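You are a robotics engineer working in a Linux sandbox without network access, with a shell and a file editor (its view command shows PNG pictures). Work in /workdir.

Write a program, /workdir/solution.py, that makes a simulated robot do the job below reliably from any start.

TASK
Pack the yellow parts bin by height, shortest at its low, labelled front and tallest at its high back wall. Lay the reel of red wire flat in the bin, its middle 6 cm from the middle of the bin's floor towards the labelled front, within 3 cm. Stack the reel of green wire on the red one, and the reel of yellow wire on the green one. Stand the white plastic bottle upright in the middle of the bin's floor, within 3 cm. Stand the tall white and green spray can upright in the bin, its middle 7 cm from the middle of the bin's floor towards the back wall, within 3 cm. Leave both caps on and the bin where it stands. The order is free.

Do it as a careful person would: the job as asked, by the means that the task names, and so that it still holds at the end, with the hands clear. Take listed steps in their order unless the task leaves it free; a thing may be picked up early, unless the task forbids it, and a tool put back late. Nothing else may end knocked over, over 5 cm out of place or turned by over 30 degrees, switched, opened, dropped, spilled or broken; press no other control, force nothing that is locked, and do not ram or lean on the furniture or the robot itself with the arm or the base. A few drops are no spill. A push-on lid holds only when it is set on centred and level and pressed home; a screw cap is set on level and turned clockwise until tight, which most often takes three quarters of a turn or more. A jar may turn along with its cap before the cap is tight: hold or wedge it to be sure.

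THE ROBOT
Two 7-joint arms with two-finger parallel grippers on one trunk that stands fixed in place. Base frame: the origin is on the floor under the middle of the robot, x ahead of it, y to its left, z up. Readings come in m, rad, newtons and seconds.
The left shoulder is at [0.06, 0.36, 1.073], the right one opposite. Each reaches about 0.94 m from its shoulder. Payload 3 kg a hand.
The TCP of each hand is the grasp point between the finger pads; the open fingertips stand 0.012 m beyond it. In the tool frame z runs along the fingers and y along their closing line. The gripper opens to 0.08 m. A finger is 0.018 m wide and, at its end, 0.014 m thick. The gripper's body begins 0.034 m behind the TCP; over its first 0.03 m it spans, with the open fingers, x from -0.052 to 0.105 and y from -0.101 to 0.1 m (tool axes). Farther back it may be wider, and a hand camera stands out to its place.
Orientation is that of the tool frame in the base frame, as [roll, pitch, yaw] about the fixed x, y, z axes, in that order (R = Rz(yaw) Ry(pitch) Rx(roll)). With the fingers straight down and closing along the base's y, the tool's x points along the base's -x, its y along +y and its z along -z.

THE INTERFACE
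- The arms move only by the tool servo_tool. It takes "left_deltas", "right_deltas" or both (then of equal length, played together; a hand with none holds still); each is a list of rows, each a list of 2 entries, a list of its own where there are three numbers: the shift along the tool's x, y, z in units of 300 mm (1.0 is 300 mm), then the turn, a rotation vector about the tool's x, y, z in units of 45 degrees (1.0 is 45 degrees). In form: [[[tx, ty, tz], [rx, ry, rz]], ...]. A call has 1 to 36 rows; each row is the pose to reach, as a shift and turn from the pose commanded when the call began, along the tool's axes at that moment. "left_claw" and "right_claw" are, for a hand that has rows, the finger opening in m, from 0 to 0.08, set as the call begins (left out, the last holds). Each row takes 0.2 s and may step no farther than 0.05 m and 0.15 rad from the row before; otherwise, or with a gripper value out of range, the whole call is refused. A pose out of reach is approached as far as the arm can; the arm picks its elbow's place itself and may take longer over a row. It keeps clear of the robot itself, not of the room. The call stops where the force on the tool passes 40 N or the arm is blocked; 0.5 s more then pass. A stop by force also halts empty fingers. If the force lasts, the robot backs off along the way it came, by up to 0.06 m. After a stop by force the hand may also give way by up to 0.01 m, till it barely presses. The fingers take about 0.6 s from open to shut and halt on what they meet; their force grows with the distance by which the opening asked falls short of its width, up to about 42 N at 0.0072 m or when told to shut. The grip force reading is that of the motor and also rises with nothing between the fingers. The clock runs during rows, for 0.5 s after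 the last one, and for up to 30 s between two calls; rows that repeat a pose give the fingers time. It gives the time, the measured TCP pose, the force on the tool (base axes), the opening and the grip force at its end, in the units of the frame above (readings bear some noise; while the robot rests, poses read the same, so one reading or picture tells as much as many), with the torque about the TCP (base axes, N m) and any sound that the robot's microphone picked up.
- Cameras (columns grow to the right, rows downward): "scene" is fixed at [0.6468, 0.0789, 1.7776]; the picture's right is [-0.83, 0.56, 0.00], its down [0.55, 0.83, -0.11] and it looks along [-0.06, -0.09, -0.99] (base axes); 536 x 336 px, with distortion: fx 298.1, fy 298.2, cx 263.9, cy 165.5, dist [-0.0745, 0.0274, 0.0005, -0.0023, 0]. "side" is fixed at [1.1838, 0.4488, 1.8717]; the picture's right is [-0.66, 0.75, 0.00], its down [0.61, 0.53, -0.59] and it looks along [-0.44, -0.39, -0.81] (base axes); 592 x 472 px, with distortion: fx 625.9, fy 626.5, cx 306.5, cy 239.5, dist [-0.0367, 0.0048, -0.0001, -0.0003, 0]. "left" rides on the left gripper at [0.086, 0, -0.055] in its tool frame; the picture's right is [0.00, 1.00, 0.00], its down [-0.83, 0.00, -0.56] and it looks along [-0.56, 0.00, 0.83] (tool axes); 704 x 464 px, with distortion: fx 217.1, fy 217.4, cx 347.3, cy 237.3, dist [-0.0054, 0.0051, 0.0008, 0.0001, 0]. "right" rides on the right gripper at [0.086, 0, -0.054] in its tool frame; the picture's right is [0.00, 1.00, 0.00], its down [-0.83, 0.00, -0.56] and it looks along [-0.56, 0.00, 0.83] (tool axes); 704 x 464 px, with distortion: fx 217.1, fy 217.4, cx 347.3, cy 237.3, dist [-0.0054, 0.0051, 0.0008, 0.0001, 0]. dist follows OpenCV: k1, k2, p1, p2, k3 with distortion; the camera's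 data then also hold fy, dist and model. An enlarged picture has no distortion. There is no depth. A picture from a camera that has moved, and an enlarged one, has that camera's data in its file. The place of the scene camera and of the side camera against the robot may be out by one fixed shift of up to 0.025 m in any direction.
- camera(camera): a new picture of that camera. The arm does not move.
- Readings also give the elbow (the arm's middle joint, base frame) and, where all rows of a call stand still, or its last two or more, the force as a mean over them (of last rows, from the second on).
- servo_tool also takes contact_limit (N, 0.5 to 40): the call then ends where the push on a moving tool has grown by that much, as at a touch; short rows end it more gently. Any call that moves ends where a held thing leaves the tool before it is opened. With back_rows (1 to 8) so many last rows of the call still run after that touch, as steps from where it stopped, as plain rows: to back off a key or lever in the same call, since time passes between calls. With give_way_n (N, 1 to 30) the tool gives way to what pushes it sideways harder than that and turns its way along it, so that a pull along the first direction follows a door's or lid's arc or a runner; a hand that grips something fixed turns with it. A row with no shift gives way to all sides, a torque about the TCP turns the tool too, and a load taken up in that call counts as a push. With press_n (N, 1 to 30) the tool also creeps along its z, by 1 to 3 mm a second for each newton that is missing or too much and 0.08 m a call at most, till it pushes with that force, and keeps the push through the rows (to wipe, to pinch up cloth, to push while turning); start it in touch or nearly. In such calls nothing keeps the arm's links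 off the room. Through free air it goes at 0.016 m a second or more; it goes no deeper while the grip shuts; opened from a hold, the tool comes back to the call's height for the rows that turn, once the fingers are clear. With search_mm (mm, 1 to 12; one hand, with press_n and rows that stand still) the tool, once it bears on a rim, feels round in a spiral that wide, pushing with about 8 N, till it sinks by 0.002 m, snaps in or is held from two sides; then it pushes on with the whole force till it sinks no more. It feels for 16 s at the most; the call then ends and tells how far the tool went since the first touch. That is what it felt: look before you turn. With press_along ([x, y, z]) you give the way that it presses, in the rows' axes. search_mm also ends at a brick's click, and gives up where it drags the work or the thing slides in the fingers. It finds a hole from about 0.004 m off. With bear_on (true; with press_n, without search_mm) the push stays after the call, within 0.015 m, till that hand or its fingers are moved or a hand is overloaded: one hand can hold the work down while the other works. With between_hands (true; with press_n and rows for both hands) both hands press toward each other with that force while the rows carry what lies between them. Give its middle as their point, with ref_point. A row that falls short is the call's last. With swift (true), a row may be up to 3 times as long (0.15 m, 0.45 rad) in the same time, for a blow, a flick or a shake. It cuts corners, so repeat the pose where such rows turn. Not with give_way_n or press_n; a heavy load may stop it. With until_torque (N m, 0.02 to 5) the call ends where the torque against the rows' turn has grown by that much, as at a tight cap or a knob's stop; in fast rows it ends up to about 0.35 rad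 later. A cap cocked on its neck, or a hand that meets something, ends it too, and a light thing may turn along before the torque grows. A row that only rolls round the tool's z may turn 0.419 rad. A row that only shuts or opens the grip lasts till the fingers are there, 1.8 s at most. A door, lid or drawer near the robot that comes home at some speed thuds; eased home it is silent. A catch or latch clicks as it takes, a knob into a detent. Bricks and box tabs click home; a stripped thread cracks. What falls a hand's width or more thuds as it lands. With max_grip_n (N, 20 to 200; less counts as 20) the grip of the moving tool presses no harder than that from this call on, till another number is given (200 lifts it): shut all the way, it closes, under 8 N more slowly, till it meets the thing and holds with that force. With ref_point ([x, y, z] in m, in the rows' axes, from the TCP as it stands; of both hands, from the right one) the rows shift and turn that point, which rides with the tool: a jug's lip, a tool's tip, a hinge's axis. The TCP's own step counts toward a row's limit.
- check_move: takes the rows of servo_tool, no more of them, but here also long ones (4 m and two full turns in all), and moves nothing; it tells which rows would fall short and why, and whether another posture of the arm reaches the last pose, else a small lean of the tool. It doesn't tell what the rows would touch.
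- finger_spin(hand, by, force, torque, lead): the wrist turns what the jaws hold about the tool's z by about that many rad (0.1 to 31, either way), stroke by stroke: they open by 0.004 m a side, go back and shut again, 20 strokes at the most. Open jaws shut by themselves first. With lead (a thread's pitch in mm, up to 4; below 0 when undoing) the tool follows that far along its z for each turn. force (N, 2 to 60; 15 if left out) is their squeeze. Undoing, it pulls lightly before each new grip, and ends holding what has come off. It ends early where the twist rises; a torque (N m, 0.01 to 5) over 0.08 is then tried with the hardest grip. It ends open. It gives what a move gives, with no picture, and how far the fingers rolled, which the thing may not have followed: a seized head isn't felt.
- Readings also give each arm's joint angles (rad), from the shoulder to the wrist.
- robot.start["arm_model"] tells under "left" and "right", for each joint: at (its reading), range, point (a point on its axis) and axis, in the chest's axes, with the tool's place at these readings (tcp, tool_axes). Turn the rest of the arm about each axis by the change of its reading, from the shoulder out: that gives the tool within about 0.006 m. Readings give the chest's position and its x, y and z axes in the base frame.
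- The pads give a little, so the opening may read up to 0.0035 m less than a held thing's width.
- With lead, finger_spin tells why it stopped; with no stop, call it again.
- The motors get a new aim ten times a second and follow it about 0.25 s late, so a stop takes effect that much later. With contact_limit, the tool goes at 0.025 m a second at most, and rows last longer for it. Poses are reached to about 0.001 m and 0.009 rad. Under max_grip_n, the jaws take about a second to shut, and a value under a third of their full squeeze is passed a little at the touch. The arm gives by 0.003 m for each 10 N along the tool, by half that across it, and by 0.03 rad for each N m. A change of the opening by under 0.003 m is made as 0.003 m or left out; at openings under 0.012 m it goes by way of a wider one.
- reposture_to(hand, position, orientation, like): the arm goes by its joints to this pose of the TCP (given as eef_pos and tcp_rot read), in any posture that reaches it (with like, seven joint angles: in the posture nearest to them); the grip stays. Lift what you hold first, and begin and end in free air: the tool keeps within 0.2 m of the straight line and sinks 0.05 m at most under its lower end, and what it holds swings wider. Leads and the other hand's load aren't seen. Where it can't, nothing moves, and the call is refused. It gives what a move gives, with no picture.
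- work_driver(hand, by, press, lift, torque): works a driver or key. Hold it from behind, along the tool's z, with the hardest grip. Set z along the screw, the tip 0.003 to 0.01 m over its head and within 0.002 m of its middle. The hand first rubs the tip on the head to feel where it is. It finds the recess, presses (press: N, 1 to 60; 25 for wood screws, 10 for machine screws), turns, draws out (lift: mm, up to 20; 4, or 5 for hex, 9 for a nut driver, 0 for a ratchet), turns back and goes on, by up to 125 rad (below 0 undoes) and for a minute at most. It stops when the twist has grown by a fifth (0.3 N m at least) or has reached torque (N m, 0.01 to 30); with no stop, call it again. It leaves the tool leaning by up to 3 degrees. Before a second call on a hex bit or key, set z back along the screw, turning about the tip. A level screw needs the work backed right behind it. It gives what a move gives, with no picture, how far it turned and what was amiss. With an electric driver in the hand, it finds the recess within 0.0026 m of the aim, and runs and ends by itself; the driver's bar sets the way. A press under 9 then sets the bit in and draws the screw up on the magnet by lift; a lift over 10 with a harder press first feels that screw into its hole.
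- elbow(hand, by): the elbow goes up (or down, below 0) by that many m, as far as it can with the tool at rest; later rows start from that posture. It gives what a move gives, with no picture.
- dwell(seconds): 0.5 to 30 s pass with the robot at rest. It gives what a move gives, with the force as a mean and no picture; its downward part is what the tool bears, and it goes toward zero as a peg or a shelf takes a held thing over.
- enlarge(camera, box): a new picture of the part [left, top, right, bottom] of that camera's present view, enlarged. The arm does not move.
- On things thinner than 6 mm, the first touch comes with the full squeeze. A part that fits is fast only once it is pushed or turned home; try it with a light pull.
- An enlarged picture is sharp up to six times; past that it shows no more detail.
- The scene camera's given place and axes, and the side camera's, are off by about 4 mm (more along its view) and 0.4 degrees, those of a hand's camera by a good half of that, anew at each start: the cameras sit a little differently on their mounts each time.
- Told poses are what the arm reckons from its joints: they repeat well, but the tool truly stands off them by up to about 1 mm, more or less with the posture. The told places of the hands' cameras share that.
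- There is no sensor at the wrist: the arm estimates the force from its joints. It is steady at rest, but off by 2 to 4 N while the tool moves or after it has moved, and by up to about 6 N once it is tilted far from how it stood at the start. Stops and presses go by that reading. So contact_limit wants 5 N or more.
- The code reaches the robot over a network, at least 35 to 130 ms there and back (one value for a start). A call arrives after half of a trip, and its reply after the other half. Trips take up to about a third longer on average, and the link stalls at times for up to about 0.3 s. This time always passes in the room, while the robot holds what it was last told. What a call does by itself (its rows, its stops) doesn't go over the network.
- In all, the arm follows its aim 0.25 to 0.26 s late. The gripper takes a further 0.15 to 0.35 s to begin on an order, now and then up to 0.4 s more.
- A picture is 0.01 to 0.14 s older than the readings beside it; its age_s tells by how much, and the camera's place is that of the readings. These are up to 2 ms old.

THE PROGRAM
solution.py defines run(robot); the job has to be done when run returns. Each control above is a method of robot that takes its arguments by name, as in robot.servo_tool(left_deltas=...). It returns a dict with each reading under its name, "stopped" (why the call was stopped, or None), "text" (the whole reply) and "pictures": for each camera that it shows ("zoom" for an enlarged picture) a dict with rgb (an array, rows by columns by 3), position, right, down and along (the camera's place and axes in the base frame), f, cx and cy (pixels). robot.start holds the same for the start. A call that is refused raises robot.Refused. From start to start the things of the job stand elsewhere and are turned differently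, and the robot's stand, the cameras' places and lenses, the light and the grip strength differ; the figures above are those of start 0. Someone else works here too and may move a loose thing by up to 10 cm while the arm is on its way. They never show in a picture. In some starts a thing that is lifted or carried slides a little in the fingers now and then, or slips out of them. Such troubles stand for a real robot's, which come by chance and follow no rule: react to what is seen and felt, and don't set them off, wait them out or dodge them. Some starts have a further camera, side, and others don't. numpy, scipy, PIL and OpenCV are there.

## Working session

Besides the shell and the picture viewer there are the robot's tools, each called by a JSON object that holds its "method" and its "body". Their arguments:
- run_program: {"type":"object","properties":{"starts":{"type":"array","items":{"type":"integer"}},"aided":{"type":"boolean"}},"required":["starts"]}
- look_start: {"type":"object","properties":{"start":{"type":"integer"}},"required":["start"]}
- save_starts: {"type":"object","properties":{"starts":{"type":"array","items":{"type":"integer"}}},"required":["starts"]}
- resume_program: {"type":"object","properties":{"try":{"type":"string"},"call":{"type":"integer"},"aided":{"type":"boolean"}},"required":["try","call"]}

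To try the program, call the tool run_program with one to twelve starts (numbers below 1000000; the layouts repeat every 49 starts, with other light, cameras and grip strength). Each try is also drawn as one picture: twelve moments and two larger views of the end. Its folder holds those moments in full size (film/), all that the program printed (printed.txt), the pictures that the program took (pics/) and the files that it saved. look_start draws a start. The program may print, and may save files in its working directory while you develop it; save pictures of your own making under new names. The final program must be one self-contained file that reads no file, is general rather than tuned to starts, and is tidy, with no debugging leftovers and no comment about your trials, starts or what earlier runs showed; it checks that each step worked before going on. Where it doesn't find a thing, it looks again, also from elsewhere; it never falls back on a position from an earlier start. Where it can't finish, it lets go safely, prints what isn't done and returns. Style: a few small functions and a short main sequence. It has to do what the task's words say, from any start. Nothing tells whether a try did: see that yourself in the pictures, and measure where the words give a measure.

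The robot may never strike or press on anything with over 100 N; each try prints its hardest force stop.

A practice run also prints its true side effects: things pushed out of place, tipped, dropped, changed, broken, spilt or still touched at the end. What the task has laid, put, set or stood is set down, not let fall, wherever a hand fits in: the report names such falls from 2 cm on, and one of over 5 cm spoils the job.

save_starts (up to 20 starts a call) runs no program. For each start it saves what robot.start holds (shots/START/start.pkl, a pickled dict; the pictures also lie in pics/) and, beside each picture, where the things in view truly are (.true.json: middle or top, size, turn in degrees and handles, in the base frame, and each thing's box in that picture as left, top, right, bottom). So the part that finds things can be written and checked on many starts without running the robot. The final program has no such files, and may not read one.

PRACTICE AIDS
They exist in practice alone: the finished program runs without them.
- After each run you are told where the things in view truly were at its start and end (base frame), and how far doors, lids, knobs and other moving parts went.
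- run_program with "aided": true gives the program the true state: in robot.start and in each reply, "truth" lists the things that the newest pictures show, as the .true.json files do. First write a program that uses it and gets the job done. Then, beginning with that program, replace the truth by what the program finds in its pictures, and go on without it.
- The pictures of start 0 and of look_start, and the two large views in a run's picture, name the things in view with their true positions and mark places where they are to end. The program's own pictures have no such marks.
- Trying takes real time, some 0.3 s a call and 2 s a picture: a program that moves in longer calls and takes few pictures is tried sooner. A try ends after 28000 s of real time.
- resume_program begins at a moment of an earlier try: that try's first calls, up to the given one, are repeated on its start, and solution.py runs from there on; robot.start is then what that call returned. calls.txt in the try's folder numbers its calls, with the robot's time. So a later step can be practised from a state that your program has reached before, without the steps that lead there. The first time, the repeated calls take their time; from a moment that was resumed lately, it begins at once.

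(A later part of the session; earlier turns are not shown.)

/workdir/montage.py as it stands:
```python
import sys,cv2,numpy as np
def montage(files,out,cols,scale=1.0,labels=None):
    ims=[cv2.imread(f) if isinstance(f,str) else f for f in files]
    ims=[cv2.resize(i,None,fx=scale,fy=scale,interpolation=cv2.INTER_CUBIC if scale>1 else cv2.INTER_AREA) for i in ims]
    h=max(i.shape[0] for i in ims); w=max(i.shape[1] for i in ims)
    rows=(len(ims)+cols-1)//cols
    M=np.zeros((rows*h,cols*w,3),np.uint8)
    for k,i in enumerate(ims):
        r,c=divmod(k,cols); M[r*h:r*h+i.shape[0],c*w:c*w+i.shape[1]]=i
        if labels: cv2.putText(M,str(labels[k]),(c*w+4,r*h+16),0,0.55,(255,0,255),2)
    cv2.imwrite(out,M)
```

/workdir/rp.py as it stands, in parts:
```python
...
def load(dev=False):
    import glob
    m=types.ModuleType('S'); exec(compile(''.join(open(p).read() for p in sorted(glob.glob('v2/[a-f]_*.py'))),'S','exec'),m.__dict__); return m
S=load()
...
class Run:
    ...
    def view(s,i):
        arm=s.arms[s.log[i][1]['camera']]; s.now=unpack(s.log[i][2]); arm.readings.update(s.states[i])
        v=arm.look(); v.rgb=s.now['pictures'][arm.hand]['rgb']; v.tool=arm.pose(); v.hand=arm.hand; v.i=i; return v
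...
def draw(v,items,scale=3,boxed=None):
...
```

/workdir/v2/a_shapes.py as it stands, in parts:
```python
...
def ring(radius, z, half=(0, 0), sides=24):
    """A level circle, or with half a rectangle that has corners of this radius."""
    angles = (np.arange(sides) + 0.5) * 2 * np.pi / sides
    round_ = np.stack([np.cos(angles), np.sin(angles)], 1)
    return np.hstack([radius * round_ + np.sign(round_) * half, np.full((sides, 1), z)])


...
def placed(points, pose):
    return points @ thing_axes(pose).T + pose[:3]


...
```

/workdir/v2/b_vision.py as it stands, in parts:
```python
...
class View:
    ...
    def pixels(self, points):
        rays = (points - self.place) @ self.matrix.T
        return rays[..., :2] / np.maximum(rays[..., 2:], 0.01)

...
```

```bash
cd /workdir && cat v2/e_plan.py v2/f_job.py v2/z_dev.py
```

```text
# ---------------------------------------------------------------- planning

def comfort(arm, poses, gap, blocks, least):
    """Merits of tool poses, by the room round hand and forearm and the arm's ease (-inf: won't do), and their wrist rolls."""
    hand, merit = hand_points(gap), np.full(len(poses), -np.inf)
    reached, joints, points = arm.solve(poses)
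    for i in np.flatnonzero(reached):
        body = carried(hand, poses[i])
        forearm = np.vstack([np.linspace(2.07 * points[i, 6] - 1.07 * poses[i, :3], points[i, 5], 4),
                             np.linspace(points[i, 5], points[i, 3], 8)])
        room = min(distance(body, blocks), distance(forearm, blocks) - 0.058, 2 * (body[:, 2].min() - BENCH) + 0.005)
        if room > least:
            overhang = body[body[:, 2] < BENCH + 0.15, 0].max(initial=poses[i, 0]) - poses[i, 0]
            merit[i] = 0.01 * np.log(min(room, 0.02)) - 0.01 * max(1.1 - joints[i, 3], 0) - 0.06 * overhang
    return merit, joints[:, 6]


def grasps(pose, grip):
    """Tool poses that grip a thing, each with the pitch at which the thing then stands upright."""
    yaws, pitches = np.radians(np.meshgrid(np.arange(0, 360, 10), (-48, -33, -20, -10, 0, 10, 21, 33, 48))).reshape(2, -1)
    standing = np.round(pitches - tilt(pose) * np.cos(yaws), 2)
    keep = (tilt(pose) * np.abs(np.sin(yaws)) < 0.2) & (np.abs(standing) < 1.0)
    point = placed(np.array([0, 0, grip]), pose)
    return np.array([(*point, yaw + heading(pose), pitch) for yaw, pitch in zip(yaws, pitches)])[keep], standing[keep]


def set_downs(bench, goals, grip, pitch):
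    """Tool poses that bring a thing to these goals, and each one's goal by number."""
    yaws = np.radians(np.arange(0, 360, 10)) + bench.poses["bin"][5]
    poses = []
    for goal in goals:
        # The hand meets the bin's walls before a reel is quite down on its floor.
        short = 0.018 * (bench.inside(goal) and goal[2] < FLOOR + 0.02)
        poses += [(*goal[:2], goal[2] + grip + short, yaw, pitch) for yaw in yaws]
    return np.array(poses), np.repeat(np.arange(len(goals)), len(yaws))


def slack(move):
    """How far a thing could slide down in the fingers and still be held."""
    return SHAPES[move.name].height / 2 - move.grip + 0.012


def carry_path(bench, move, roll=None):
    """The way from pick to over put, no higher than hand and load need to clear things."""
    load = (placed(SHAPES[move.name].skin, bench.poses[move.name]) - move.pick[:3] - (0, 0, slack(move))) @ tool_axes(move.pick)
    points, blocks = np.vstack([hand_points(WIDTH[move.name]), load]), bench.blocks(move.name)
    poses = move.arm.line(raised(move.pick, 0.02), raised(move.put, slack(move) + 0.005), roll)
    for pose in poses:
        body = carried(points, pose)
        beside, above = gaps(body, blocks)
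        pose[2] += max(0.01 - above[beside < 0.022].min(initial=1), BENCH + 0.005 - body[:, 2].min(), 0)
    travelled = np.append(0, np.cumsum(np.linalg.norm(np.diff(poses[:, [0, 1, 3, 4]], axis=0) * (1, 1, 0.1, 0.1), axis=1)))
    poses[:, 2] = (poses[:, 2] - 2 * np.abs(travelled - travelled[:, None])).max(1)
    return poses


def is_reachable(bench, move):
    ends = [raised(end, max(TRAVEL - end[2], 0.05)) for end in (move.pick, move.put)]
    return move.arm.solve(np.vstack([carry_path(bench, move)[::3], ends]))[0].all()


class Planner:
    """Chooses moves. Each mishap adds some chance to the choice, so that a grasp which went wrong isn't taken every time."""

    def __init__(self, arms):
        self.arms, self.mishaps, self.random = arms, 0, np.random.default_rng(0)

    def options(self, bench, name, goals, arm, grip):
        """Some good moves for one arm and grip, with their merits."""
        pose, blocks = bench.poses[name], bench.blocks(name)
        picks, standing = grasps(pose, grip)
        take, before = comfort(arm, picks, WIDTH[name] + 0.016, blocks, 0.004)
        take += 0.001 * min(self.mishaps, 5) * self.random.standard_normal(len(picks)) - 0.05 * max(-arm.side * pose[1], 0)
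        for pitch in np.unique(standing[np.isfinite(take)]):
            puts, ranks = set_downs(bench, goals, grip, pitch)
            leave, after = comfort(arm, puts, WIDTH[name] + 0.009, blocks, 0.001)
            merit = np.where(standing == pitch, take - 0.006 * pitch ** 2, -np.inf)[:, None] + leave - 0.002 * ranks
            merit -= 0.002 * np.abs(after - before[:, None])
            spins = pose[5] + puts[:, 3] - picks[:, 3:4]
            if name == "bottle" and bench.inside(goals[0]):
                skew = np.abs(wrap(spins - bench.poses["bin"][5], np.pi))
                merit -= np.where(skew < 0.3, 0.02 * skew, np.inf)
            for i, j in zip(*np.unravel_index(np.argsort(-merit, None)[:40:8], merit.shape)):
                if np.isfinite(merit[i, j]):
                    yield merit[i, j], Move(name, arm, grip, picks[i], puts[j], upright(*goals[ranks[j]][:3], spins[i, j]))

    def move(self, bench, name, goals):
        """The best move that brings a thing to one of these goals, or None."""
        core = SHAPES[name].skin * (0.8, 0.8, 1)
        goals = [goal for goal in goals if distance(placed(core, raised(goal, 0.006)), bench.blocks(name)) > 0]
        grips = GRIPS[name] if bench.inside(bench.poses[name]) else GRIPS[name][:2]
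        for grip in grips if goals else ():
            options = [option for arm in self.arms for option in self.options(bench, name, goals, arm, grip)]
            for _, move in sorted(options, key=lambda option: -option[0]):
                if is_reachable(bench, move):
                    return move
        return None

    def packing(self, bench, name, halts=()):
        """A move into the bin, or else to one of these halts."""
        return self.move(bench, name, bench.goals(name)) or self.move(bench, name, halts)

    def making_way(self, bench, name):
        """A move after which a thing can be packed: of things out of the bin, of itself, or of its neighbours."""
        for other in reversed(ORDER[ORDER.index(name) + 1:]):
            if bench.inside(bench.poses[other]):
                return self.move(bench, other, bench.spare_spots(other)[:6])
        halts = first(3, (spot for spot in bench.spare_spots(name) if self.packing(bench.changed({name: spot}), name)))
        move = self.move(bench, name, halts)
        near = sorted((other for other in ORDER if other != name and not bench.inside(bench.poses[other])),
                      key=lambda other: np.linalg.norm(bench.poses[other][:2] - bench.poses[name][:2]))
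        for other, *rest in [*combinations(near, 1), *combinations(near[:3], 2)]:
            cleared = bench.changed(dict.fromkeys([other, *rest]))
            if not move and self.packing(cleared, name, halts):
                spots = (spot for spot in bench.spare_spots(other) if self.packing(cleared.changed({other: spot}), name, halts))
                move = self.move(bench, other, first(3, spots))
        return move


# ---------------------------------------------------------------- the job

class Job:
    def __init__(self, robot):
        readings = dict(robot.start)
        self.arms = [Arm(robot, hand, readings) for hand in ("right", "left")]
        self.bench, self.planner, self.fallen = Bench({}, []), Planner(self.arms), set()

    def survey(self, *doubted):
        """Look the bench over with both hands, again from elsewhere while something is missing."""
        last = dict(self.bench.poses)
        for x, shift, z in ((0.63, 0, 1.15), (0.7, 0.06, 1.08), (0.56, -0.06, 1.08), (0.63, 0, 1.15)):
            views = []
            for y in (0.4, 0.14):
                for arm in self.arms:
                    arm.fly([x, arm.side * y + shift, z, 0, 0])
                views += [arm.look() for arm in self.arms]
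            if "bin" in last:
                views.append(self.look_into_bin(last["bin"], z))
            missing = self.bench.update(views, doubted)
            if not missing:
                return
            self.bench.poses, doubted = {**last, **self.bench.poses}, missing
        raise Stuck(f"I can't find the {' or the '.join(missing)}")

    def look_into_bin(self, pose, height):
        arm, other = sorted(self.arms, key=lambda arm: -arm.side * pose[1])
        other.park()
        arm.fly([pose[0] - 0.03, pose[1], height, 0, 0])
        return arm.look()

    def approach(self, move):
        """Bring the open fingers round a thing, looking on the way; False if it isn't there or the way is blocked."""
        arm, pick = move.arm, move.pick
        for other in self.arms:
            if other is not arm:
                other.park()
        if not arm.fly(raised(pick, max(TRAVEL - pick[2], 0.08)), WIDTH[move.name] + 0.016):
            return False
        for height in (0.05, 0, None):
            if not self.bench.unchanged(arm.look(), move.name):
                return False
            pick = np.array([*placed(np.array([0, 0, move.grip]), self.bench.poses[move.name]), *pick[3:]])
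            if np.linalg.norm((pick - move.pick)[:3]) > 0.009:
                return False
            if height is not None and not arm.move(raised(pick, height), step=0.01, contact_limit=9):
                return False
        return True

    def carry(self, move):
        """Take a held thing to its goal and lower it till it bears; False if it is lost or meets something on the way."""
        arm = move.arm
        if not arm.follow(carry_path(self.bench, move, arm.read("joint angles")[6]), step=0.04):
            return False
        for _ in range(2):
            if arm.holds(move.name) and arm.pose()[2] > move.put[2] + 0.004:
                arm.move(raised(move.put, -0.006), step=0.004, contact_limit=7)
        return arm.holds(move.name) and arm.pose()[2] < move.put[2] + slack(move) + 0.003

    def put_back(self, move):
        arm = move.arm
        height = max(arm.pose()[2], FLOOR + 0.16 + SHAPES[move.name].height / 2 + move.grip)
        if arm.rise(height) and arm.move(raised(move.pick, height - move.pick[2])):
            arm.move(raised(move.pick, -0.004), step=0.004, contact_limit=9)

    def transfer(self, move):
        """Carry out a move; False where something came between."""
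        name, arm = move.name, move.arm
        if not self.approach(move):
            return False
        move = move._replace(pick=arm.pose())
        arm.fingers(0)
        gripped = arm.holds(name)
        arrived = gripped and self.carry(move)
        if gripped and not arrived and arm.holds(name):
            self.put_back(move)
        if gripped and not arm.holds(name):
            self.fallen.add(name)
        arm.fingers(WIDTH[name] + 0.009)
        if not arrived:
            return False
        self.fallen.discard(name)
        self.bench.poses[name] = move.goal
        return arm.rise(max(TRAVEL, move.put[2] + 0.08)) and self.bench.unchanged(arm.look(), name)

    def next_move(self):
        """What to do next, or None when all is in place. A thing that fell into place is set down anew where the hand gets at it."""
        for name in ORDER:
            done = self.bench.in_place(name)
            move = self.planner.packing(self.bench, name) if name in self.fallen or not done else None
            if not move and not done:
                move = self.planner.making_way(self.bench, name)
                if not move:
                    raise Stuck(f"the hand can't get at the {name}")
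            if move:
                return move
            self.fallen.discard(name)
        return None

    def undone(self):
        return [name for name in ORDER if len(self.bench.poses) < len(SHAPES) or not self.bench.in_place(name)]

    def pack(self):
        for _ in range(25):
            move = self.next_move()
            if not move:
                self.survey()
                if not self.undone():
                    return
            elif not self.transfer(move):
                self.planner.mishaps += 1
                self.survey(*self.fallen & {move.name})


def run(robot):
    job = Job(robot)
    try:
        job.survey()
        job.pack()
    except (Stuck, robot.Refused) as reason:
        print(f"Stopped: {reason}")
    for arm in job.arms:
        arm.park()
    print(f"Not done: {', '.join(job.undone())}" if job.undone() else "The bin is packed.")


# ================================================================ DEV TRAILER
import pickle as _pickle, time as _time, traceback as _tb
_TRUE = {"red reel": "red wire reel", "green reel": "green wire reel", "yellow reel": "yellow wire reel", "bottle": "alcohol bottle", "can": "activator can", "bin": "parts bin"}
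_F = None
_W = {}
def _say(*a):
    print(*a, file=_F, flush=True)
def _r(x, n=3):
    return np.round(np.asarray(x, float), n).tolist()
def _absorb(r):
    for x in r.get('truth') or ():
        for n, t in _TRUE.items():
            if x['name'] == t and 'centre' in x:
                c = x['centre']
                _W[n] = np.array([c[0], c[1], c[2] + {'bottle': 0.0015, 'can': 0.015}.get(n, 0), x['tilt'], x['yaw'] + 90])
def _errs(bench, names=None):
    o = []
    for n in names or _TRUE:
        p = bench.poses.get(n)
        if p is None: o.append(f'{n[:3]} ?'); continue
        if n not in _W: o.append(f'{n[:3]} {_r(p)}'); continue
        w = _W[n]; d = (p[:3] - w[:3]) * 1000
        s = f'{n[:3]} {d[0]:.0f},{d[1]:.0f}' + (f',{d[2]:.0f}' if n != 'bin' and abs(d[2]) > 2 else '')
        if n in ('bin', 'bottle'): s += f' a{np.degrees(wrap(p[5] - np.radians(w[4]), np.pi)):.0f}'
        if tilt(p) or w[3] > 3: s += f' tilt {np.degrees(tilt(p)):.0f}/{w[3]}'
        o.append(s)
    return ' | '.join(o)
class _Proxy:
    def __init__(s, robot):
        s.robot, s.start, s.Refused, s.log, s.n = robot, robot.start, robot.Refused, [], 0
        s.log.append(('start', {}, s.pack(robot.start))); _absorb(robot.start)
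    def pack(s, r):
        r = {k: v for k, v in r.items() if k != 'text'}
        r['pictures'] = {k: {**p, 'rgb': cv2.imencode('.png', p['rgb'])[1]} for k, p in (r.get('pictures') or {}).items()}
        return r
    def __getattr__(s, name):
        def call(**kw):
            r = getattr(s.robot, name)(**kw); s.n += 1; _absorb(r)
            s.log.append((name, kw, s.pack(r)))
            if name != 'camera':
                h = 'left' if 'left_deltas' in kw or kw.get('hand') == 'left' else 'right'
                _say(f"    {s.n} t{r['t']:.0f} {h[0]} rows{len(kw.get(h + '_deltas', ()))} {_r(r[h + '_eef_pos'])} gap {r[h + '_finger_gap']:.4f}", (r['stopped'] or '')[:100], r.get('sound') or '')
            return r
        return call
def _wrap(cls, name, after):
    f = getattr(cls, name)
    def g(self, *a, **k):
        t = _time.process_time(); r = f(self, *a, **k); after(self, a, r, _time.process_time() - t); return r
    setattr(cls, name, g)
_wrap(Bench, 'update', lambda b, a, r, t: _say(f'SURVEY {t:.0f}s missing {r} doubted {a[1:]}:', _errs(b)))
_wrap(Bench, 'unchanged', lambda b, a, r, t: _say(f'  LOOK {r}', _errs(b, [a[1]])))
_wrap(Job, 'next_move', lambda j, a, r, t: _say(f'PLAN {t:.0f}s ->', r and (r.name, r.arm.hand, r.grip, _r(r.pick), _r(r.put))))
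_wrap(Job, 'transfer', lambda j, a, r, t: _say(f'DONE {a[0].name} {r}', _errs(j.bench, [a[0].name]), 'true', _r(_W.get(a[0].name, ()))))
_run = run
def run(robot):
    global _F
    _F = open('trace.txt', 'w'); _W.clear()
    p = _Proxy(robot)
    try:
        _run(p)
    except Exception:
        _say(_tb.format_exc()); print(_tb.format_exc()[-600:])
    finally:
        _pickle.dump(p.log, open('log.pkl', 'wb'))
```

```bash
cd /workdir && cat rp.py ed.py t14.py t17.py t18.py tr.sh; ls runs | tail -40
```

```text
"""Offline access to the logs of the dev trailer."""
import sys,types,time,pickle,cv2,numpy as np
from montage import montage
def load(dev=False):
    import glob
    m=types.ModuleType('S'); exec(compile(''.join(open(p).read() for p in sorted(glob.glob('v2/[a-f]_*.py'))),'S','exec'),m.__dict__); return m
S=load()
TRUE = {"red reel": "red wire reel", "green reel": "green wire reel", "yellow reel": "yellow wire reel","bottle": "alcohol bottle", "can": "activator can", "bin": "parts bin"}
def unpack(r):
    r=dict(r); r['pictures']={k:{**p,'rgb':cv2.imdecode(p['rgb'],1)} for k,p in r['pictures'].items()}; return r
class Run:
    def __init__(s,name):
        s.name=name; s.log=pickle.load(open(f'runs/{name}/log.pkl','rb')); s.start=unpack(s.log[0][2]); s.job=S.Job(s)
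        s.arms={a.hand:a for a in s.job.arms}; s.worlds=[]; W={}; s.states=[]; st={}
        for _,_,r in s.log:
            for x in r.get('truth') or ():
                for n,t in TRUE.items():
                    if x['name']==t and 'centre' in x:
                        c=x['centre']; W[n]=np.array([c[0],c[1],c[2]+{'bottle':.0015,'can':.015}.get(n,0),np.radians(x['tilt'])*(x['tilt']>3),0,np.radians(x['yaw']+90)])
            s.worlds.append(dict(W)); st={**st,**r}; s.states.append(st)
        s.looks=[i for i,e in enumerate(s.log) if e[0]=='camera']
    def camera(s,camera): return s.now
    def view(s,i):
        arm=s.arms[s.log[i][1]['camera']]; s.now=unpack(s.log[i][2]); arm.readings.update(s.states[i])
        v=arm.look(); v.rgb=s.now['pictures'][arm.hand]['rgb']; v.tool=arm.pose(); v.hand=arm.hand; v.i=i; return v
    def bench(s,i):
        b=S.Bench(dict(s.worlds[i]),[]); return b
def draw(v,items,scale=3,boxed=None):
    im=cv2.resize(v.rgb[:,:,::-1],None,fx=scale,fy=scale,interpolation=cv2.INTER_CUBIC)
    im[cv2.resize(np.isnan(v.tones['dark']).astype(np.uint8),None,fx=scale,fy=scale)>0]//=2
    allp=[]
    for n,p,c in items:
        for part in S.SHAPES[n].parts:
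            px=(v.pixels(S.placed(part,p))+.5)*scale-.5; allp.append(px)
            if c: cv2.polylines(im,[cv2.convexHull((px*16).clip(-1e6,1e6).astype(np.int32))],True,c,1,cv2.LINE_AA,4)
    if boxed:
        a=np.vstack(allp); c=((a.min(0)+a.max(0))/2).clip(0,im.shape[1::-1]); r=int(min(np.ptp(a,axis=0).max()*.7+20,700))
        im=cv2.resize(cv2.getRectSubPix(im,(2*r,2*r),tuple(map(float,c))),(boxed,boxed),interpolation=cv2.INTER_AREA)
    return im
def sub(p,*pairs):
    p='v2/'+p+'.py'; s=open(p).read()
    for a,b in pairs:
        assert s.count(a)==1,(p,a,s.count(a))
        s=s.replace(a,b)
    open(p,'w').write(s)
def between(p,a,b,new):
    p='v2/'+p+'.py'; s=open(p).read(); i=s.index(a); j=s.index(b,i) if b else len(s)
    open(p,'w').write(s[:i]+new+s[j:])
# presence / absence statistics of single looks
from rp import *
rng=np.random.default_rng(0); rows=[]; ims=[]; labs=[]
for name in sys.argv[1:]:
    R=Run(name)
    for i in R.looks:
        v=R.view(i); b=R.bench(i)
        if v.tool[2]>1.07 : continue
        target=min(S.ORDER,key=lambda n:np.linalg.norm(b.poses[n][:2]-v.tool[:2])-.2*b.poses[n][2])
        for n in S.ORDER:
            t=b.poses[n].copy()
            if t[3]: continue
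            if n!=target and (b.inside(t) or np.linalg.norm(t[:3]-v.place)<.15): continue
            for moved in (0,1):
                a=rng.uniform(0,6.3); d=rng.uniform(.025,.1) if moved else abs(rng.normal(0,.003))
                old=t+(d*np.cos(a),d*np.sin(a),0,0,0,0); b.poses[n]=old
                if moved and not all(not S.overlap((n,old),x) for x in b.poses.items() if x[0] not in(n,'bin')): continue
                vs=b.showing(n,old,[v],.4 if n==target else .8)
                if not vs: continue
                sh=S.shape_at(n,old); p=S.refine(sh,old,S.freedom(n,.005,False),vs,.005); r=S.rate(sh,p[None],vs)[0]; sl=np.linalg.norm(p[:2]-old[:2])
                rows.append((n.split()[-1],n==target,moved,r,sl,np.linalg.norm(p[:2]-t[:2])))
                ok=sl<.015 and r>S.STILL_THERE[n]
                if ok==bool(moved): ims.append(draw(vs[0],[(n,p,(0,0,255) if moved else (0,255,0))],3,200)); labs.append(f'{i} {n[:3]} {r:.2f} {sl*1000:.0f}')
            b.poses[n]=t
for k in('reel','bottle','can'):
    for tg in(True,False):
        for m in(0,1):
            a=np.array([r[3:] for r in rows if r[:3]==(k,tg,m)])
            if len(a): print(k,'target' if tg else 'other','moved' if m else 'there',len(a),'rating',np.percentile(a[:,0],[0,5,50,95,100]).round(2),'slide',(1000*np.percentile(a[:,1],[50,95,100])).round(),'err',(1000*np.percentile(a[:,2],[50,95,100])).round())
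print(len(ims))
if ims: montage(ims[:30],'pics/m.png',6,1,labs)
# first survey + whole plan offline, from logged pictures
from rp import *
exec(open('v2/z_dev.py').read().split('class _Proxy')[0].replace('wrap(','S.wrap(').replace('tilt(p)','S.tilt(p)'))
for name in sys.argv[1:]:
    R=Run(name); j=R.job; b=j.bench; t=time.time(); miss=b.update([R.view(i) for i in R.looks[:4]])
    _W.clear(); _W.update({n:np.array([*p[:3],0,np.degrees(p[5])]) for n,p in R.worlds[R.looks[3]].items()})
    print(name,miss,_errs(b),round(time.time()-t),flush=True); o=''
    for k in range(10):
        t=time.time()
        try: m=j.next_move()
        except S.Stuck as e: o+=str(e); break
        if not m: break
        o+=f' {m.name[:3]} {m.arm.hand[0]} g{m.grip*1000:.0f} p{np.degrees(m.pick[4]):.0f}'+('' if b.inside(m.goal) else f' to {m.goal[:2].round(2)} {time.time()-t:.0f}s')+' |'; b.poses[m.name]=m.goal
    print('    ',o,flush=True)
from rp import *
def state(name):
    R=Run(name); j=R.job; j.bench=S.Bench(dict(R.worlds[-1]),[R.view(i) for i in R.looks[-5:]]); return R,j,j.bench
def top(b,name,spots,S_=700):
    im=np.full((int(.55*S_),int(1.3*S_),3),255,np.uint8); f=lambda p:(int((.65-p[1])*S_),int((1.0-p[0])*S_))
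    X,Y=np.mgrid[1.0:.45:-1/S_,.65:-.65:-1/S_]; v=b.views[0]
    for v in (b.views[0],b.views[1]):
        px=v.pixels(np.stack([X,Y,X*0+.76],-1)).astype(np.float32); w=cv2.remap(v.rgb[:,:,::-1].copy(),px[...,0],px[...,1],1)[:im.shape[0],:im.shape[1]]
        m=(Y*np.sign(v.tool[1])>-.02)[:w.shape[0],:w.shape[1]]; im[:w.shape[0],:w.shape[1]][m]=w[m]
    for n,p in b.poses.items():
        for part in S.SHAPES[n].parts: cv2.polylines(im,[cv2.convexHull(np.array([f(q) for q in S.placed(part,p)]))],True,(255,0,0),1)
    for k,s in enumerate(spots): cv2.putText(im,str(k),(f(s)[0]-5,f(s)[1]+4),0,.4,(0,0,255),1)
    return im
if __name__=='__main__':
  ims=[]
  for run,name in (('011_start86','red reel'),('011_start65','yellow reel')):
    R,j,b=state(run); spots=b.spare_spots(name); ims.append(top(b,name,spots))
    for gone in ([],['bottle'],['can'],['bottle','can']):
        bb=b.changed(dict.fromkeys(gone)); picks,st=S.grasps(b.poses[name],.013)
        print(run,gone,[(a.hand,{float(p):int(k) for p in np.unique(st) if (k:=np.isfinite(t[st==p]).sum())}) for a in j.arms for t in [S.comfort(a,picks,.069,bb.blocks(name),.004)[0]]])
    print([k for k,s in enumerate(spots[:20]) if j.planner.packing(b.changed({name:s}),name)])
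  montage(ims,'pics/m.png',1)
#!/bin/bash
# events of a batch of runs
for d in "$@"; do echo "== $d $(tail -1 $d/printed.txt 2>/dev/null| cut -c1-80)"
grep -E 'False|left the tool|thud|Error|missing \[.[a-z]|tilt|blocked|force on the tool passed' $d/trace.txt | grep -v '^DONE.*True' | cut -c1-150 | head -${N:-14}; done
006_start0
006_start1
006_start10
006_start11
006_start12
006_start13
006_start14
006_start4
006_start5
006_start7
006_start8
006_start9
007_start10
007_start14
007_start5
007_start8
007_start9
008_start14
009_start1
009_start29
010_start49
010_start51
010_start52
010_start53
010_start54
010_start57
010_start58
010_start86
011_start52
011_start59
011_start60
011_start61
011_start62
011_start63
011_start64
011_start65
011_start66
011_start67
011_start68
011_start86
```

```bash
cd /workdir && for s in 65 52 67 86 66; do echo == $s; grep -vE '^    [0-9]' runs/011_start$s/trace.txt | tail -8 | cut -c1-220; done; python t14.py 011_start63 011_start68 011_start59
```

```text
== 65
  LOOK True yel 1,-1
DONE yellow reel False yel -8,12 true [0.679, 0.259, 0.772, 0.0, 265.0]
SURVEY 9s missing [] doubted (('yellow reel',),): red 0,-1 | gre -2,-0 | yel -0,-0 | bot 3,-0 a1 | can 3,-1 | bin 4,-1 a0
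PLAN 1s -> ('yellow reel', 'left', 0.007, [0.679, 0.259, 0.779, 4.712, 0.175], [0.666, 0.084, 0.831, 1.404, 0.17])
  LOOK True yel -1,-0
  LOOK False yel -75,14
DONE yellow reel False yel -75,14 true [0.753, 0.245, 0.772, 0.0, -79.0]
SURVEY 9s missing [] doubted (('yellow reel',),): red 0,-1 | gre -2,-0 | yel 1,1 tilt 180/0.0 | bot 3,-0 a1 | can 3,-1 | bin 4,-1 a0
== 52
  LOOK True red 0,-0
  LOOK True red -2,-0
DONE red reel True red -2,-0 true [0.7, -0.37, 0.772, 0.0, 193.0]
PLAN 1s -> ('red reel', 'right', 0.013, [0.698, -0.37, 0.785, 2.443, 0.367], [0.68, 0.052, 0.807, 2.353, 0.37])
  LOOK True red 0,1
  LOOK False red -41,62
DONE red reel False red -41,62 true [0.741, -0.431, 0.772, 0.0, 178.0]
SURVEY 10s missing [] doubted ((),): red -0,1 tilt 177/0.0 | gre -2,-2 | yel -0,1 | bot 2,0 a-1 | can 0,2 | bin 2,0 a-1
== 67
SURVEY 24s missing [] doubted ((),): red -0,-1 | gre -2,-2 | yel -3,-1 | bot 3,-1 a-9 | can 4,-0 | bin -0,-1 a0
PLAN 2s -> ('red reel', 'right', 0.013, [0.718, -0.33, 0.785, 2.618, 0.175], [0.709, -0.015, 0.807, 1.576, 0.17])
  LOOK True red -0,-2
  LOOK True red -1,0
  LOOK True red -2,1
DONE red reel False red 7,-312,-4 true [0.709, -0.016, 0.776, 0.0, 106.0]
SURVEY 9s missing [] doubted (('red reel',),): red -0,0 tilt 180/0.0 | gre -2,-2 | yel -3,-1 | bot 3,-1 a-9 | can 4,-0 | bin -0,-1 a0
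== 86
SURVEY 23s missing [] doubted ((),): red -2,1 | gre -1,1 | yel -1,1 | bot 1,1 a-2 | can 2,-0 | bin 0,2 a1
PLAN 25s -> ('red reel', 'right', 0.007, [0.704, -0.269, 0.779, 0.0, 0.0], [0.66, -0.23, 0.779, 6.336, 0.0])
  LOOK True red -1,1
  LOOK False red -85,-29
DONE red reel False red -85,-29 true [0.79, -0.24, 0.772, 0.0, -54.0]
SURVEY 10s missing [] doubted ((),): red -1,1,-4 tilt 177/0.0 | gre -1,1 | yel -1,1 | bot 1,1 a-2 | can 2,-0 | bin 0,2 a1
== 66
  LOOK True yel -4,3
DONE yellow reel True yel -4,3 true [0.629, -0.048, 0.824, 0.0, 127.0]
PLAN 1s -> ('bottle', 'right', 0.0495, [0.675, -0.236, 0.868, 2.793, 0.0], [0.65, 0.009, 0.872, 3.143, 0.0])
  LOOK True bot -1,1 a4
  LOOK True bot -2,1 a-2
  LOOK True bot -2,1 a-2
DONE bottle False bot -82,-49,36 a21 tilt 0/90.0 true [0.753, -0.185, 0.782, 90.0, 8.0]
SURVEY 48s missing [] doubted (('bottle',),): red 0,0 | gre -1,-1 | yel -4,3 | bot 2,0,3 a9 tilt 93/90.0 | can 3,-3 | bin 1,-0 a0
reel target there 36 rating [0.55 0.59 0.74 0.84 0.84] slide [2. 6. 6.] err [1. 3. 4.]
reel target moved 31 rating [-0.02 -0.01  0.04  0.6   0.77] slide [ 8. 29. 36.] err [54. 90. 94.]
reel other there 12 rating [0.63 0.64 0.77 0.87 0.89] slide [2. 5. 5.] err [2. 6. 7.]
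reel other moved 10 rating [-0.01 -0.01  0.05  0.75  0.76] slide [11. 27. 28.] err [72. 94. 94.]
bottle target there 27 rating [0.23 0.24 0.5  0.66 0.74] slide [ 3.  9. 10.] err [2. 3. 5.]
bottle target moved 23 rating [0.03 0.06 0.18 0.3  0.35] slide [12. 20. 21.] err [60. 93. 97.]
bottle other there 8 rating [0.47 0.47 0.51 0.54 0.54] slide [3. 6. 6.] err [3. 4. 5.]
bottle other moved 8 rating [0.04 0.05 0.16 0.23 0.25] slide [ 9. 18. 19.] err [ 46.  91. 102.]
can target there 20 rating [0.19 0.21 0.59 0.74 0.83] slide [3. 6. 6.] err [1. 3. 5.]
can target moved 19 rating [0.02 0.03 0.17 0.52 0.74] slide [10. 27. 35.] err [53. 88. 96.]
can other there 10 rating [0.57 0.57 0.72 0.75 0.78] slide [3. 7. 8.] err [3. 5. 5.]
can other moved 10 rating [-0.01  0.    0.14  0.58  0.72] slide [ 8. 25. 27.] err [ 63.  97. 104.]
11
```

```bash
cd /workdir && for s in 63 68 59; do echo == $s; grep -vE '^    [0-9]' runs/011_start$s/trace.txt | grep -v 'LOOK True' | cut -c1-200; done
```

```text
== 63
SURVEY 24s missing [] doubted ((),): red -2,-2 | gre -2,-4 | yel -3,0 | bot 1,0 a3 | can 2,0 | bin 1,-1 a0
PLAN 3s -> ('red reel', 'right', 0.013, [0.65, -0.241, 0.785, 0.349, 0.175], [0.661, 0.035, 0.807, 1.575, 0.17])
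DONE red reel True red 0,-1 true [0.661, 0.034, 0.776, 0.0, 6.0]
PLAN 2s -> ('green reel', 'right', 0.007, [0.655, -0.115, 0.779, 1.745, 0.175], [0.666, 0.034, 0.807, 1.575, 0.17])
DONE green reel True gre -2,0 true [0.667, 0.033, 0.8, 0.0, 55.0]
PLAN 1s -> ('yellow reel', 'left', 0.007, [0.68, 0.366, 0.779, 1.92, 0.175], [0.665, 0.033, 0.831, 1.4, 0.17])
DONE yellow reel True yel -1,-2 true [0.665, 0.034, 0.824, 0.0, -21.0]
PLAN 1s -> ('bottle', 'right', 0.0495, [0.755, -0.162, 0.868, 5.76, -0.349], [0.72, 0.05, 0.872, 1.4, -0.35])
  LOOK False bot 1,-2 a-1
DONE bottle False bot 1,-2 a-1 true [0.754, -0.162, 0.819, 0.0, 65.0]
SURVEY 1s missing [] doubted ((),): red 0,-1 | gre -2,0 | yel -1,-2 | bot 1,-2 a-1 | can 2,0 | bin 1,-1 a0
PLAN 1s -> ('bottle', 'right', 0.0495, [0.755, -0.164, 0.868, 5.76, -0.349], [0.72, 0.05, 0.872, 1.4, -0.35])
  LOOK False bot 1,-1 a-1
DONE bottle False bot 1,-1 a-1 true [0.754, -0.162, 0.819, 0.0, 65.0]
SURVEY 1s missing [] doubted ((),): red 0,-1 | gre -2,0 | yel -1,-2 | bot 1,-1 a-1 | can 2,0 | bin 1,-1 a0
PLAN 1s -> ('bottle', 'right', 0.0495, [0.755, -0.163, 0.868, 5.585, -0.349], [0.72, 0.05, 0.872, 1.226, -0.35])
  LOOK False bot 2,-2 a0
DONE bottle False bot 2,-2 a0 true [0.754, -0.162, 0.819, 0.0, 65.0]
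SURVEY 1s missing [] doubted ((),): red 0,-1 | gre -2,0 | yel -1,-2 | bot 2,-2 a0 | can 2,0 | bin 1,-1 a0
PLAN 1s -> ('bottle', 'right', 0.0495, [0.756, -0.164, 0.868, 5.76, -0.349], [0.72, 0.05, 0.872, 1.4, -0.35])
  LOOK False bot 2,-1 a-1
DONE bottle False bot 2,-1 a-1 true [0.754, -0.162, 0.819, 0.0, 65.0]
SURVEY 1s missing [] doubted ((),): red 0,-1 | gre -2,0 | yel -1,-2 | bot 2,-1 a-1 | can 2,0 | bin 1,-1 a0
PLAN 1s -> ('bottle', 'right', 0.0495, [0.756, -0.163, 0.868, 5.585, -0.175], [0.72, 0.05, 0.872, 1.226, -0.17])
DONE bottle True bot 2,5 a0 true [0.721, 0.047, 0.823, 0.0, 175.0]
PLAN 1s -> ('can', 'right', 0.0755, [0.768, -0.237, 0.927, 1.396, -0.349], [0.783, 0.05, 0.931, 1.051, -0.35])
DONE can True can 1,3 true [0.782, 0.048, 0.856, 0.0, 244.0]
PLAN 0s -> None
SURVEY 1s missing [] doubted ((),): red 0,-1 | gre -2,0 | yel -1,-2 | bot 2,5 a0 | can 1,3 | bin 1,-1 a0
== 68
SURVEY 23s missing [] doubted ((),): red -1,-1 | gre -3,-2 | yel -2,1 | bot 2,-1 a-3 | can 2,-1 | bin 2,0 a0
PLAN 2s -> ('red reel', 'right', 0.013, [0.648, -0.241, 0.785, 1.92, 0.367], [0.661, 0.036, 0.807, 1.397, 0.37])
DONE red reel True red -0,-2 true [0.661, 0.037, 0.776, 0.0, 38.0]
PLAN 2s -> ('green reel', 'right', 0.007, [0.657, -0.14, 0.779, 1.222, 0.175], [0.666, 0.035, 0.807, 1.571, 0.17])
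DONE green reel True gre -2,-1 true [0.666, 0.036, 0.8, 0.0, 7.0]
PLAN 1s -> ('yellow reel', 'left', 0.007, [0.685, 0.269, 0.779, 1.745, 0.175], [0.664, 0.035, 0.831, 1.397, 0.17])
DONE yellow reel True yel -1,3 true [0.663, 0.033, 0.824, 0.0, 268.0]
PLAN 1s -> ('bottle', 'right', 0.0495, [0.768, -0.085, 0.868, 5.236, 0.0], [0.721, 0.05, 0.872, 0.001, 0.0])
  LOOK False bot 0,-1 a1
DONE bottle False bot 0,-1 a1 true [0.766, -0.084, 0.819, 0.0, 118.0]
SURVEY 1s missing [] doubted ((),): red -0,-2 | gre -2,-1 | yel -1,3 | bot 0,-1 a1 | can 2,-1 | bin 2,0 a0
PLAN 1s -> ('bottle', 'right', 0.0495, [0.766, -0.085, 0.868, 1.92, 0.175], [0.721, 0.05, 0.872, 2.968, 0.17])
DONE bottle True bot -3,0 a0 true [0.722, 0.051, 0.823, 0.0, 178.0]
PLAN 1s -> ('can', 'right', 0.0755, [0.793, -0.222, 0.927, 0.175, -0.349], [0.784, 0.051, 0.931, 0.524, -0.35])
  LOOK False can 5,1
DONE can False can 5,1 true [0.791, -0.221, 0.852, 0.0, 85.0]
SURVEY 1s missing [] doubted ((),): red -0,-2 | gre -2,-1 | yel -1,3 | bot -3,0 a0 | can 5,1 | bin 2,0 a0
PLAN 1s -> ('can', 'right', 0.0755, [0.796, -0.22, 0.927, 5.934, -0.349], [0.784, 0.051, 0.931, 0.175, -0.35])
  LOOK False can 1,-2
DONE can False can 1,-2 true [0.791, -0.221, 0.852, 0.0, 85.0]
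SURVEY 1s missing [] doubted ((),): red -0,-2 | gre -2,-1 | yel -1,3 | bot -3,0 a0 | can 1,-2 | bin 2,0 a0
PLAN 1s -> ('can', 'right', 0.0755, [0.792, -0.223, 0.927, 3.491, 0.367], [0.784, 0.051, 0.931, 3.84, 0.37])
DONE can True can -0,-3 true [0.784, 0.051, 0.856, 0.0, 105.0]
PLAN 0s -> None
SURVEY 1s missing [] doubted ((),): red -0,-2 | gre -2,-1 | yel -1,3 | bot -3,0 a0 | can -0,-3 | bin 2,0 a0
== 59
SURVEY 24s missing [] doubted ((),): red -0,-1 | gre -1,-1 | yel -2,1 | bot 2,-1 a-4 | can 3,-0 | bin 2,0 a-1
PLAN 2s -> ('red reel', 'right', 0.013, [0.687, -0.328, 0.785, 4.189, 0.367], [0.694, 0.022, 0.807, 5.486, 0.37])
DONE red reel True red -0,-0 true [0.692, 0.024, 0.776, 0.0, 260.0]
PLAN 1s -> ('green reel', 'right', 0.007, [0.696, -0.189, 0.779, 5.934, 0.175], [0.696, 0.027, 0.807, 5.311, 0.17])
DONE green reel True gre -0,-2 true [0.693, 0.028, 0.8, 0.0, 70.0]
PLAN 1s -> ('yellow reel', 'left', 0.007, [0.703, 0.283, 0.779, 6.109, 0.0], [0.693, 0.026, 0.831, 5.486, 0.0])
DONE yellow reel True yel 1,-4 true [0.692, 0.028, 0.824, 0.0, 65.0]
PLAN 1s -> ('bottle', 'right', 0.0495, [0.832, -0.151, 0.868, 3.142, 0.175], [0.752, 0.044, 0.872, 3.74, 0.17])
DONE bottle True bot -1,-4 a4 true [0.752, 0.048, 0.823, 0.0, 34.0]
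PLAN 1s -> ('can', 'right', 0.0755, [0.773, -0.316, 0.927, 0.0, -0.576], [0.804, 0.08, 0.931, 6.707, -0.58])
DONE can False can 13,-3 true [0.77, -0.316, 0.852, 0.0, -62.0]
SURVEY 1s missing [] doubted ((),): red -0,-0 | gre -0,-2 | yel 1,-4 | bot -1,-4 a4 | can 4,-1 | bin 2,0 a-1
PLAN 1s -> ('can', 'right', 0.0755, [0.774, -0.317, 0.927, 3.142, 0.576], [0.804, 0.08, 0.931, 3.566, 0.58])
DONE can True can 1,-1 true [0.804, 0.081, 0.856, 0.0, -38.0]
PLAN 0s -> None
SURVEY 1s missing [] doubted ((),): red -0,-0 | gre -0,-2 | yel 1,-4 | bot -1,-4 a4 | can 1,-1 | bin 2,0 a-1
```

View /workdir/pics/m.png

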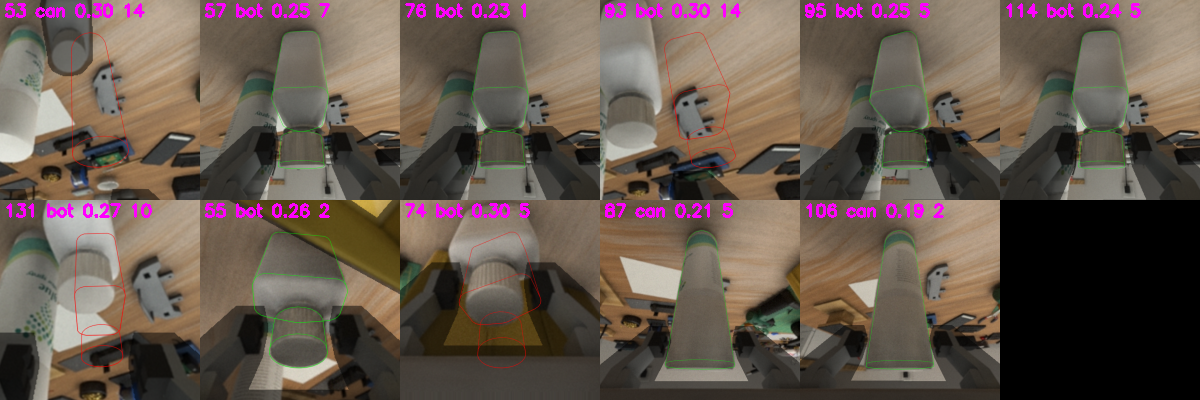

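```bash
cd /workdir && for d in runs/009_* runs/010_* runs/011_*; do grep -E -B1 -A3 'left the tool|thud' $d/trace.txt | grep -vE 'LOOK|PLAN|^--' | cut -c1-150 | sed "s|^|${d#runs/} |" | grep -E 'left the|thud|DONE'; done
```

```text
009_start1     56 t121 r rows10 [0.683, -0.072, 0.907] gap 0.0000 stopped in row 6 (right hand): the held thing left the tool; the commanded pose is now the meas
009_start1 DONE green reel False gre -8,-83 true [0.663, -0.115, 0.772, 0.0, 76.0]
010_start52     32 t80 r rows16 [0.694, -0.269, 0.889] gap 0.0000 stopped in row 6 (right hand): the held thing left the tool; the commanded pose is now the measu
010_start52 DONE red reel False red -2,-97 true [0.702, -0.311, 0.772, 0.0, 210.0]
010_start52     430 t837 r rows5 [0.8, -0.531, 0.947] gap 0.0231 stopped in row 5 (right hand): the held thing left the tool; the commanded pose is now the measur
010_start52 DONE can False can -113,-1 true [0.759, -0.53, 0.852, 0.0, 128.0]
011_start60     60 t154 r rows9 [0.757, -0.029, 1.013] gap 0.0000 stopped in row 5 (right hand): the held thing left the tool; the commanded pose is now the measu
011_start60 DONE bottle False bot 14,-49 a-1 true [0.765, -0.052, 0.819, 0.0, 2.0]
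011_start60     83 t223 r rows8 [0.761, -0.033, 1.015] gap 0.0000 stopped in row 4 (right hand): the held thing left the tool; the commanded pose is now the measu
011_start60 DONE bottle False bot 4,-4 a5 true [0.763, -0.048, 0.819, 0.0, -1.0]
011_start62     44 t120 l rows10 [0.694, 0.206, 0.886] gap 0.0000 stopped in row 5 (left hand): the held thing left the tool; the commanded pose is now the measur
011_start62 DONE yellow reel False yel 5,-10 true [0.671, 0.278, 0.772, 0.0, 68.0]
011_start64     59 t154 r rows16 [0.79, -0.296, 0.977] gap 0.0000 stopped in row 4 (right hand): the held thing left the tool; the commanded pose is now the measu
011_start64 DONE bottle False bot 5,-29 a8 true [0.799, -0.343, 0.819, 0.0, 193.0]
011_start65     45 t122 l rows21 [0.67, 0.237, 0.893] gap 0.0000 stopped in row 5 (left hand): the held thing left the tool; the commanded pose is now the measure
011_start65 DONE yellow reel False yel -8,12 true [0.679, 0.259, 0.772, 0.0, 265.0]
011_start66     60 t159 r rows10 [0.666, -0.181, 0.993] gap 0.0000 stopped in row 4 (right hand): the held thing left the tool; the commanded pose is now the meas
011_start66 DONE bottle False bot -82,-49,36 a21 tilt 0/90.0 true [0.753, -0.185, 0.782, 90.0, 8.0]
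011_start67     18 t59 r rows20 [0.709, -0.015, 0.895] gap 0.0425 stopped in row 4 (right hand): the held thing left the tool; the commanded pose is now the measu
011_start67 DONE red reel False red 7,-312,-4 true [0.709, -0.016, 0.776, 0.0, 106.0]
```

```bash
cd /workdir && python t18.py; python - <<'E'
from rp import *
R=Run('011_start86')
for a in R.job.arms: print(a.hand,a.limits.round(2).tolist(),a.rest.round(2))
E
```

```text
011_start86 [] [('right', {0.84: 1}), ('left', {})]
011_start86 ['bottle'] [('right', {-0.58: 6, -0.35: 2, 0.84: 6}), ('left', {})]
011_start86 ['can'] [('right', {-0.58: 12, -0.35: 15, -0.17: 15, 0.0: 16, 0.17: 16, 0.37: 16, 0.58: 8, 0.84: 8}), ('left', {})]
011_start86 ['bottle', 'can'] [('right', {-0.58: 18, -0.35: 22, -0.17: 29, 0.0: 30, 0.17: 31, 0.37: 23, 0.58: 19, 0.84: 15}), ('left', {})]
[1]
011_start65 [] [('right', {}), ('left', {-0.58: 9, -0.35: 7, -0.17: 7, 0.0: 5, 0.17: 1, 0.58: 8, 0.84: 7})]
011_start65 ['bottle'] [('right', {}), ('left', {-0.58: 9, -0.35: 7, -0.17: 7, 0.0: 5, 0.17: 1, 0.58: 8, 0.84: 7})]
011_start65 ['can'] [('right', {}), ('left', {-0.58: 9, -0.35: 7, -0.17: 7, 0.0: 5, 0.17: 1, 0.58: 8, 0.84: 7})]
011_start65 ['bottle', 'can'] [('right', {}), ('left', {-0.58: 9, -0.35: 7, -0.17: 7, 0.0: 5, 0.17: 1, 0.58: 8, 0.84: 7})]
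[0, 1, 2, 3, 4, 5, 6, 7, 8, 9, 10, 11, 12, 13, 14, 15, 16, 17, 18, 19]
right [[-2.86, 2.86], [-1.73, 1.73], [-2.86, 2.86], [0.1, 3.04], [-2.86, 2.86], [-0.58, 3.12], [-3.65, 2.08]] [ 0.26 -0.17  0.1   2.37  0.02  0.95  0.35]
left [[-2.86, 2.86], [-1.73, 1.73], [-2.86, 2.86], [0.1, 3.04], [-2.86, 2.86], [-0.58, 3.12], [-3.65, 2.08]] [ 0.06  0.07  0.05  2.07 -0.    1.    0.11]
```

View /workdir/pics/m.png

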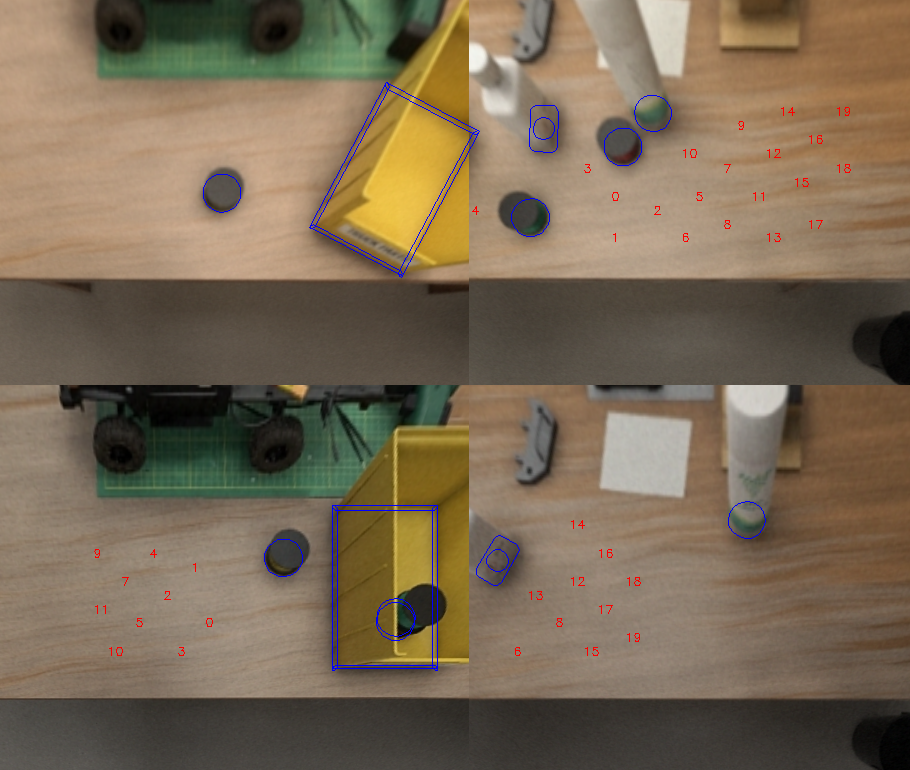

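```bash
cd /workdir && python - <<'E'
from rp import *
R=Run('011_start68'); ims=[]
for i in R.looks:
    v=R.view(i); p=R.worlds[i].get('can')
    if p is None: continue
    d=np.linalg.norm(p[:3]-v.place)
    px=v.pixels(p[None,:3])[0]
    if d<.3 and 100<px[0]<600 and 50<px[1]<350:
        im=draw(v,[('can',p,None)],3)
        for z in (.04,.05,.06,.07,.08):
            q=(v.pixels(S.placed(S.ring(.0262,z),p))+.5)*3-.5
            for k in q: cv2.circle(im,tuple(k.astype(int).tolist()),1,(0,0,255) if z==.06 else (255,0,0),-1)
        c=(v.pixels(S.placed(np.array([[0,0,.05]]),p))[0]*3)
        ims.append(cv2.getRectSubPix(im,(450,450),tuple(map(float,c))))
print(len(ims)); montage(ims[:6],'pics/m.png',3)
E
cat shots/0/pics/000_scene.true.json | python -c "
import json,sys
for x in json.load(sys.stdin):
    if 'can' in x['name'] or 'bottle' in x['name'] or 'cap' in x['name']: print(x)"; sed -n '/^    42[0-9] /,/^    43[3] /p' runs/010_start52/trace.txt | cut -c1-170
```

```text
14
    420 t819 r rows3 [0.64, -0.53, 1.02] gap 0.0611  
  LOOK True can -1,2
DONE can True can -1,2 true [0.642, -0.531, 0.852, 0.0, 129.0]
PLAN bottle 3s -> ('can', 'right', [0.641, -0.529, 0.927, 6.109, 0.0], [0.8, -0.53, 0.927, 6.195, 0.0])
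    422 t827 r rows22 [0.641, -0.53, 1.02] gap 0.0680  
    423 t828 r rows2 [0.642, -0.529, 1.02] gap 0.0680  
  LOOK True can 2,0
    425 t830 r rows5 [0.644, -0.531, 0.977] gap 0.0680  
  LOOK True can 2,0
    427 t833 r rows6 [0.644, -0.53, 0.927] gap 0.0680  
  LOOK True can 4,0
    429 t835 r rows4 [0.645, -0.531, 0.926] gap 0.0519  
    430 t837 r rows5 [0.8, -0.531, 0.947] gap 0.0231 stopped in row 5 (right hand): the held thing left the tool; the commanded pose is now the measured  
DONE can False can -113,-1 true [0.759, -0.53, 0.852, 0.0, 128.0]
    431 t838 r rows2 [0.799, -0.531, 1.02] gap 0.0000  
    432 t839 r rows6 [0.631, -0.4, 1.15] gap 0.0800  
    433 t842 l rows5 [0.629, 0.401, 1.15] gap 0.0799  Traceback (most recent call last):
  File "<string>", line 4, in <module>
    if 'can' in x['name'] or 'bottle' in x['name'] or 'cap' in x['name']: print(x)
                ~^^^^^^^^
TypeError: string indices must be integers, not 'str'
```

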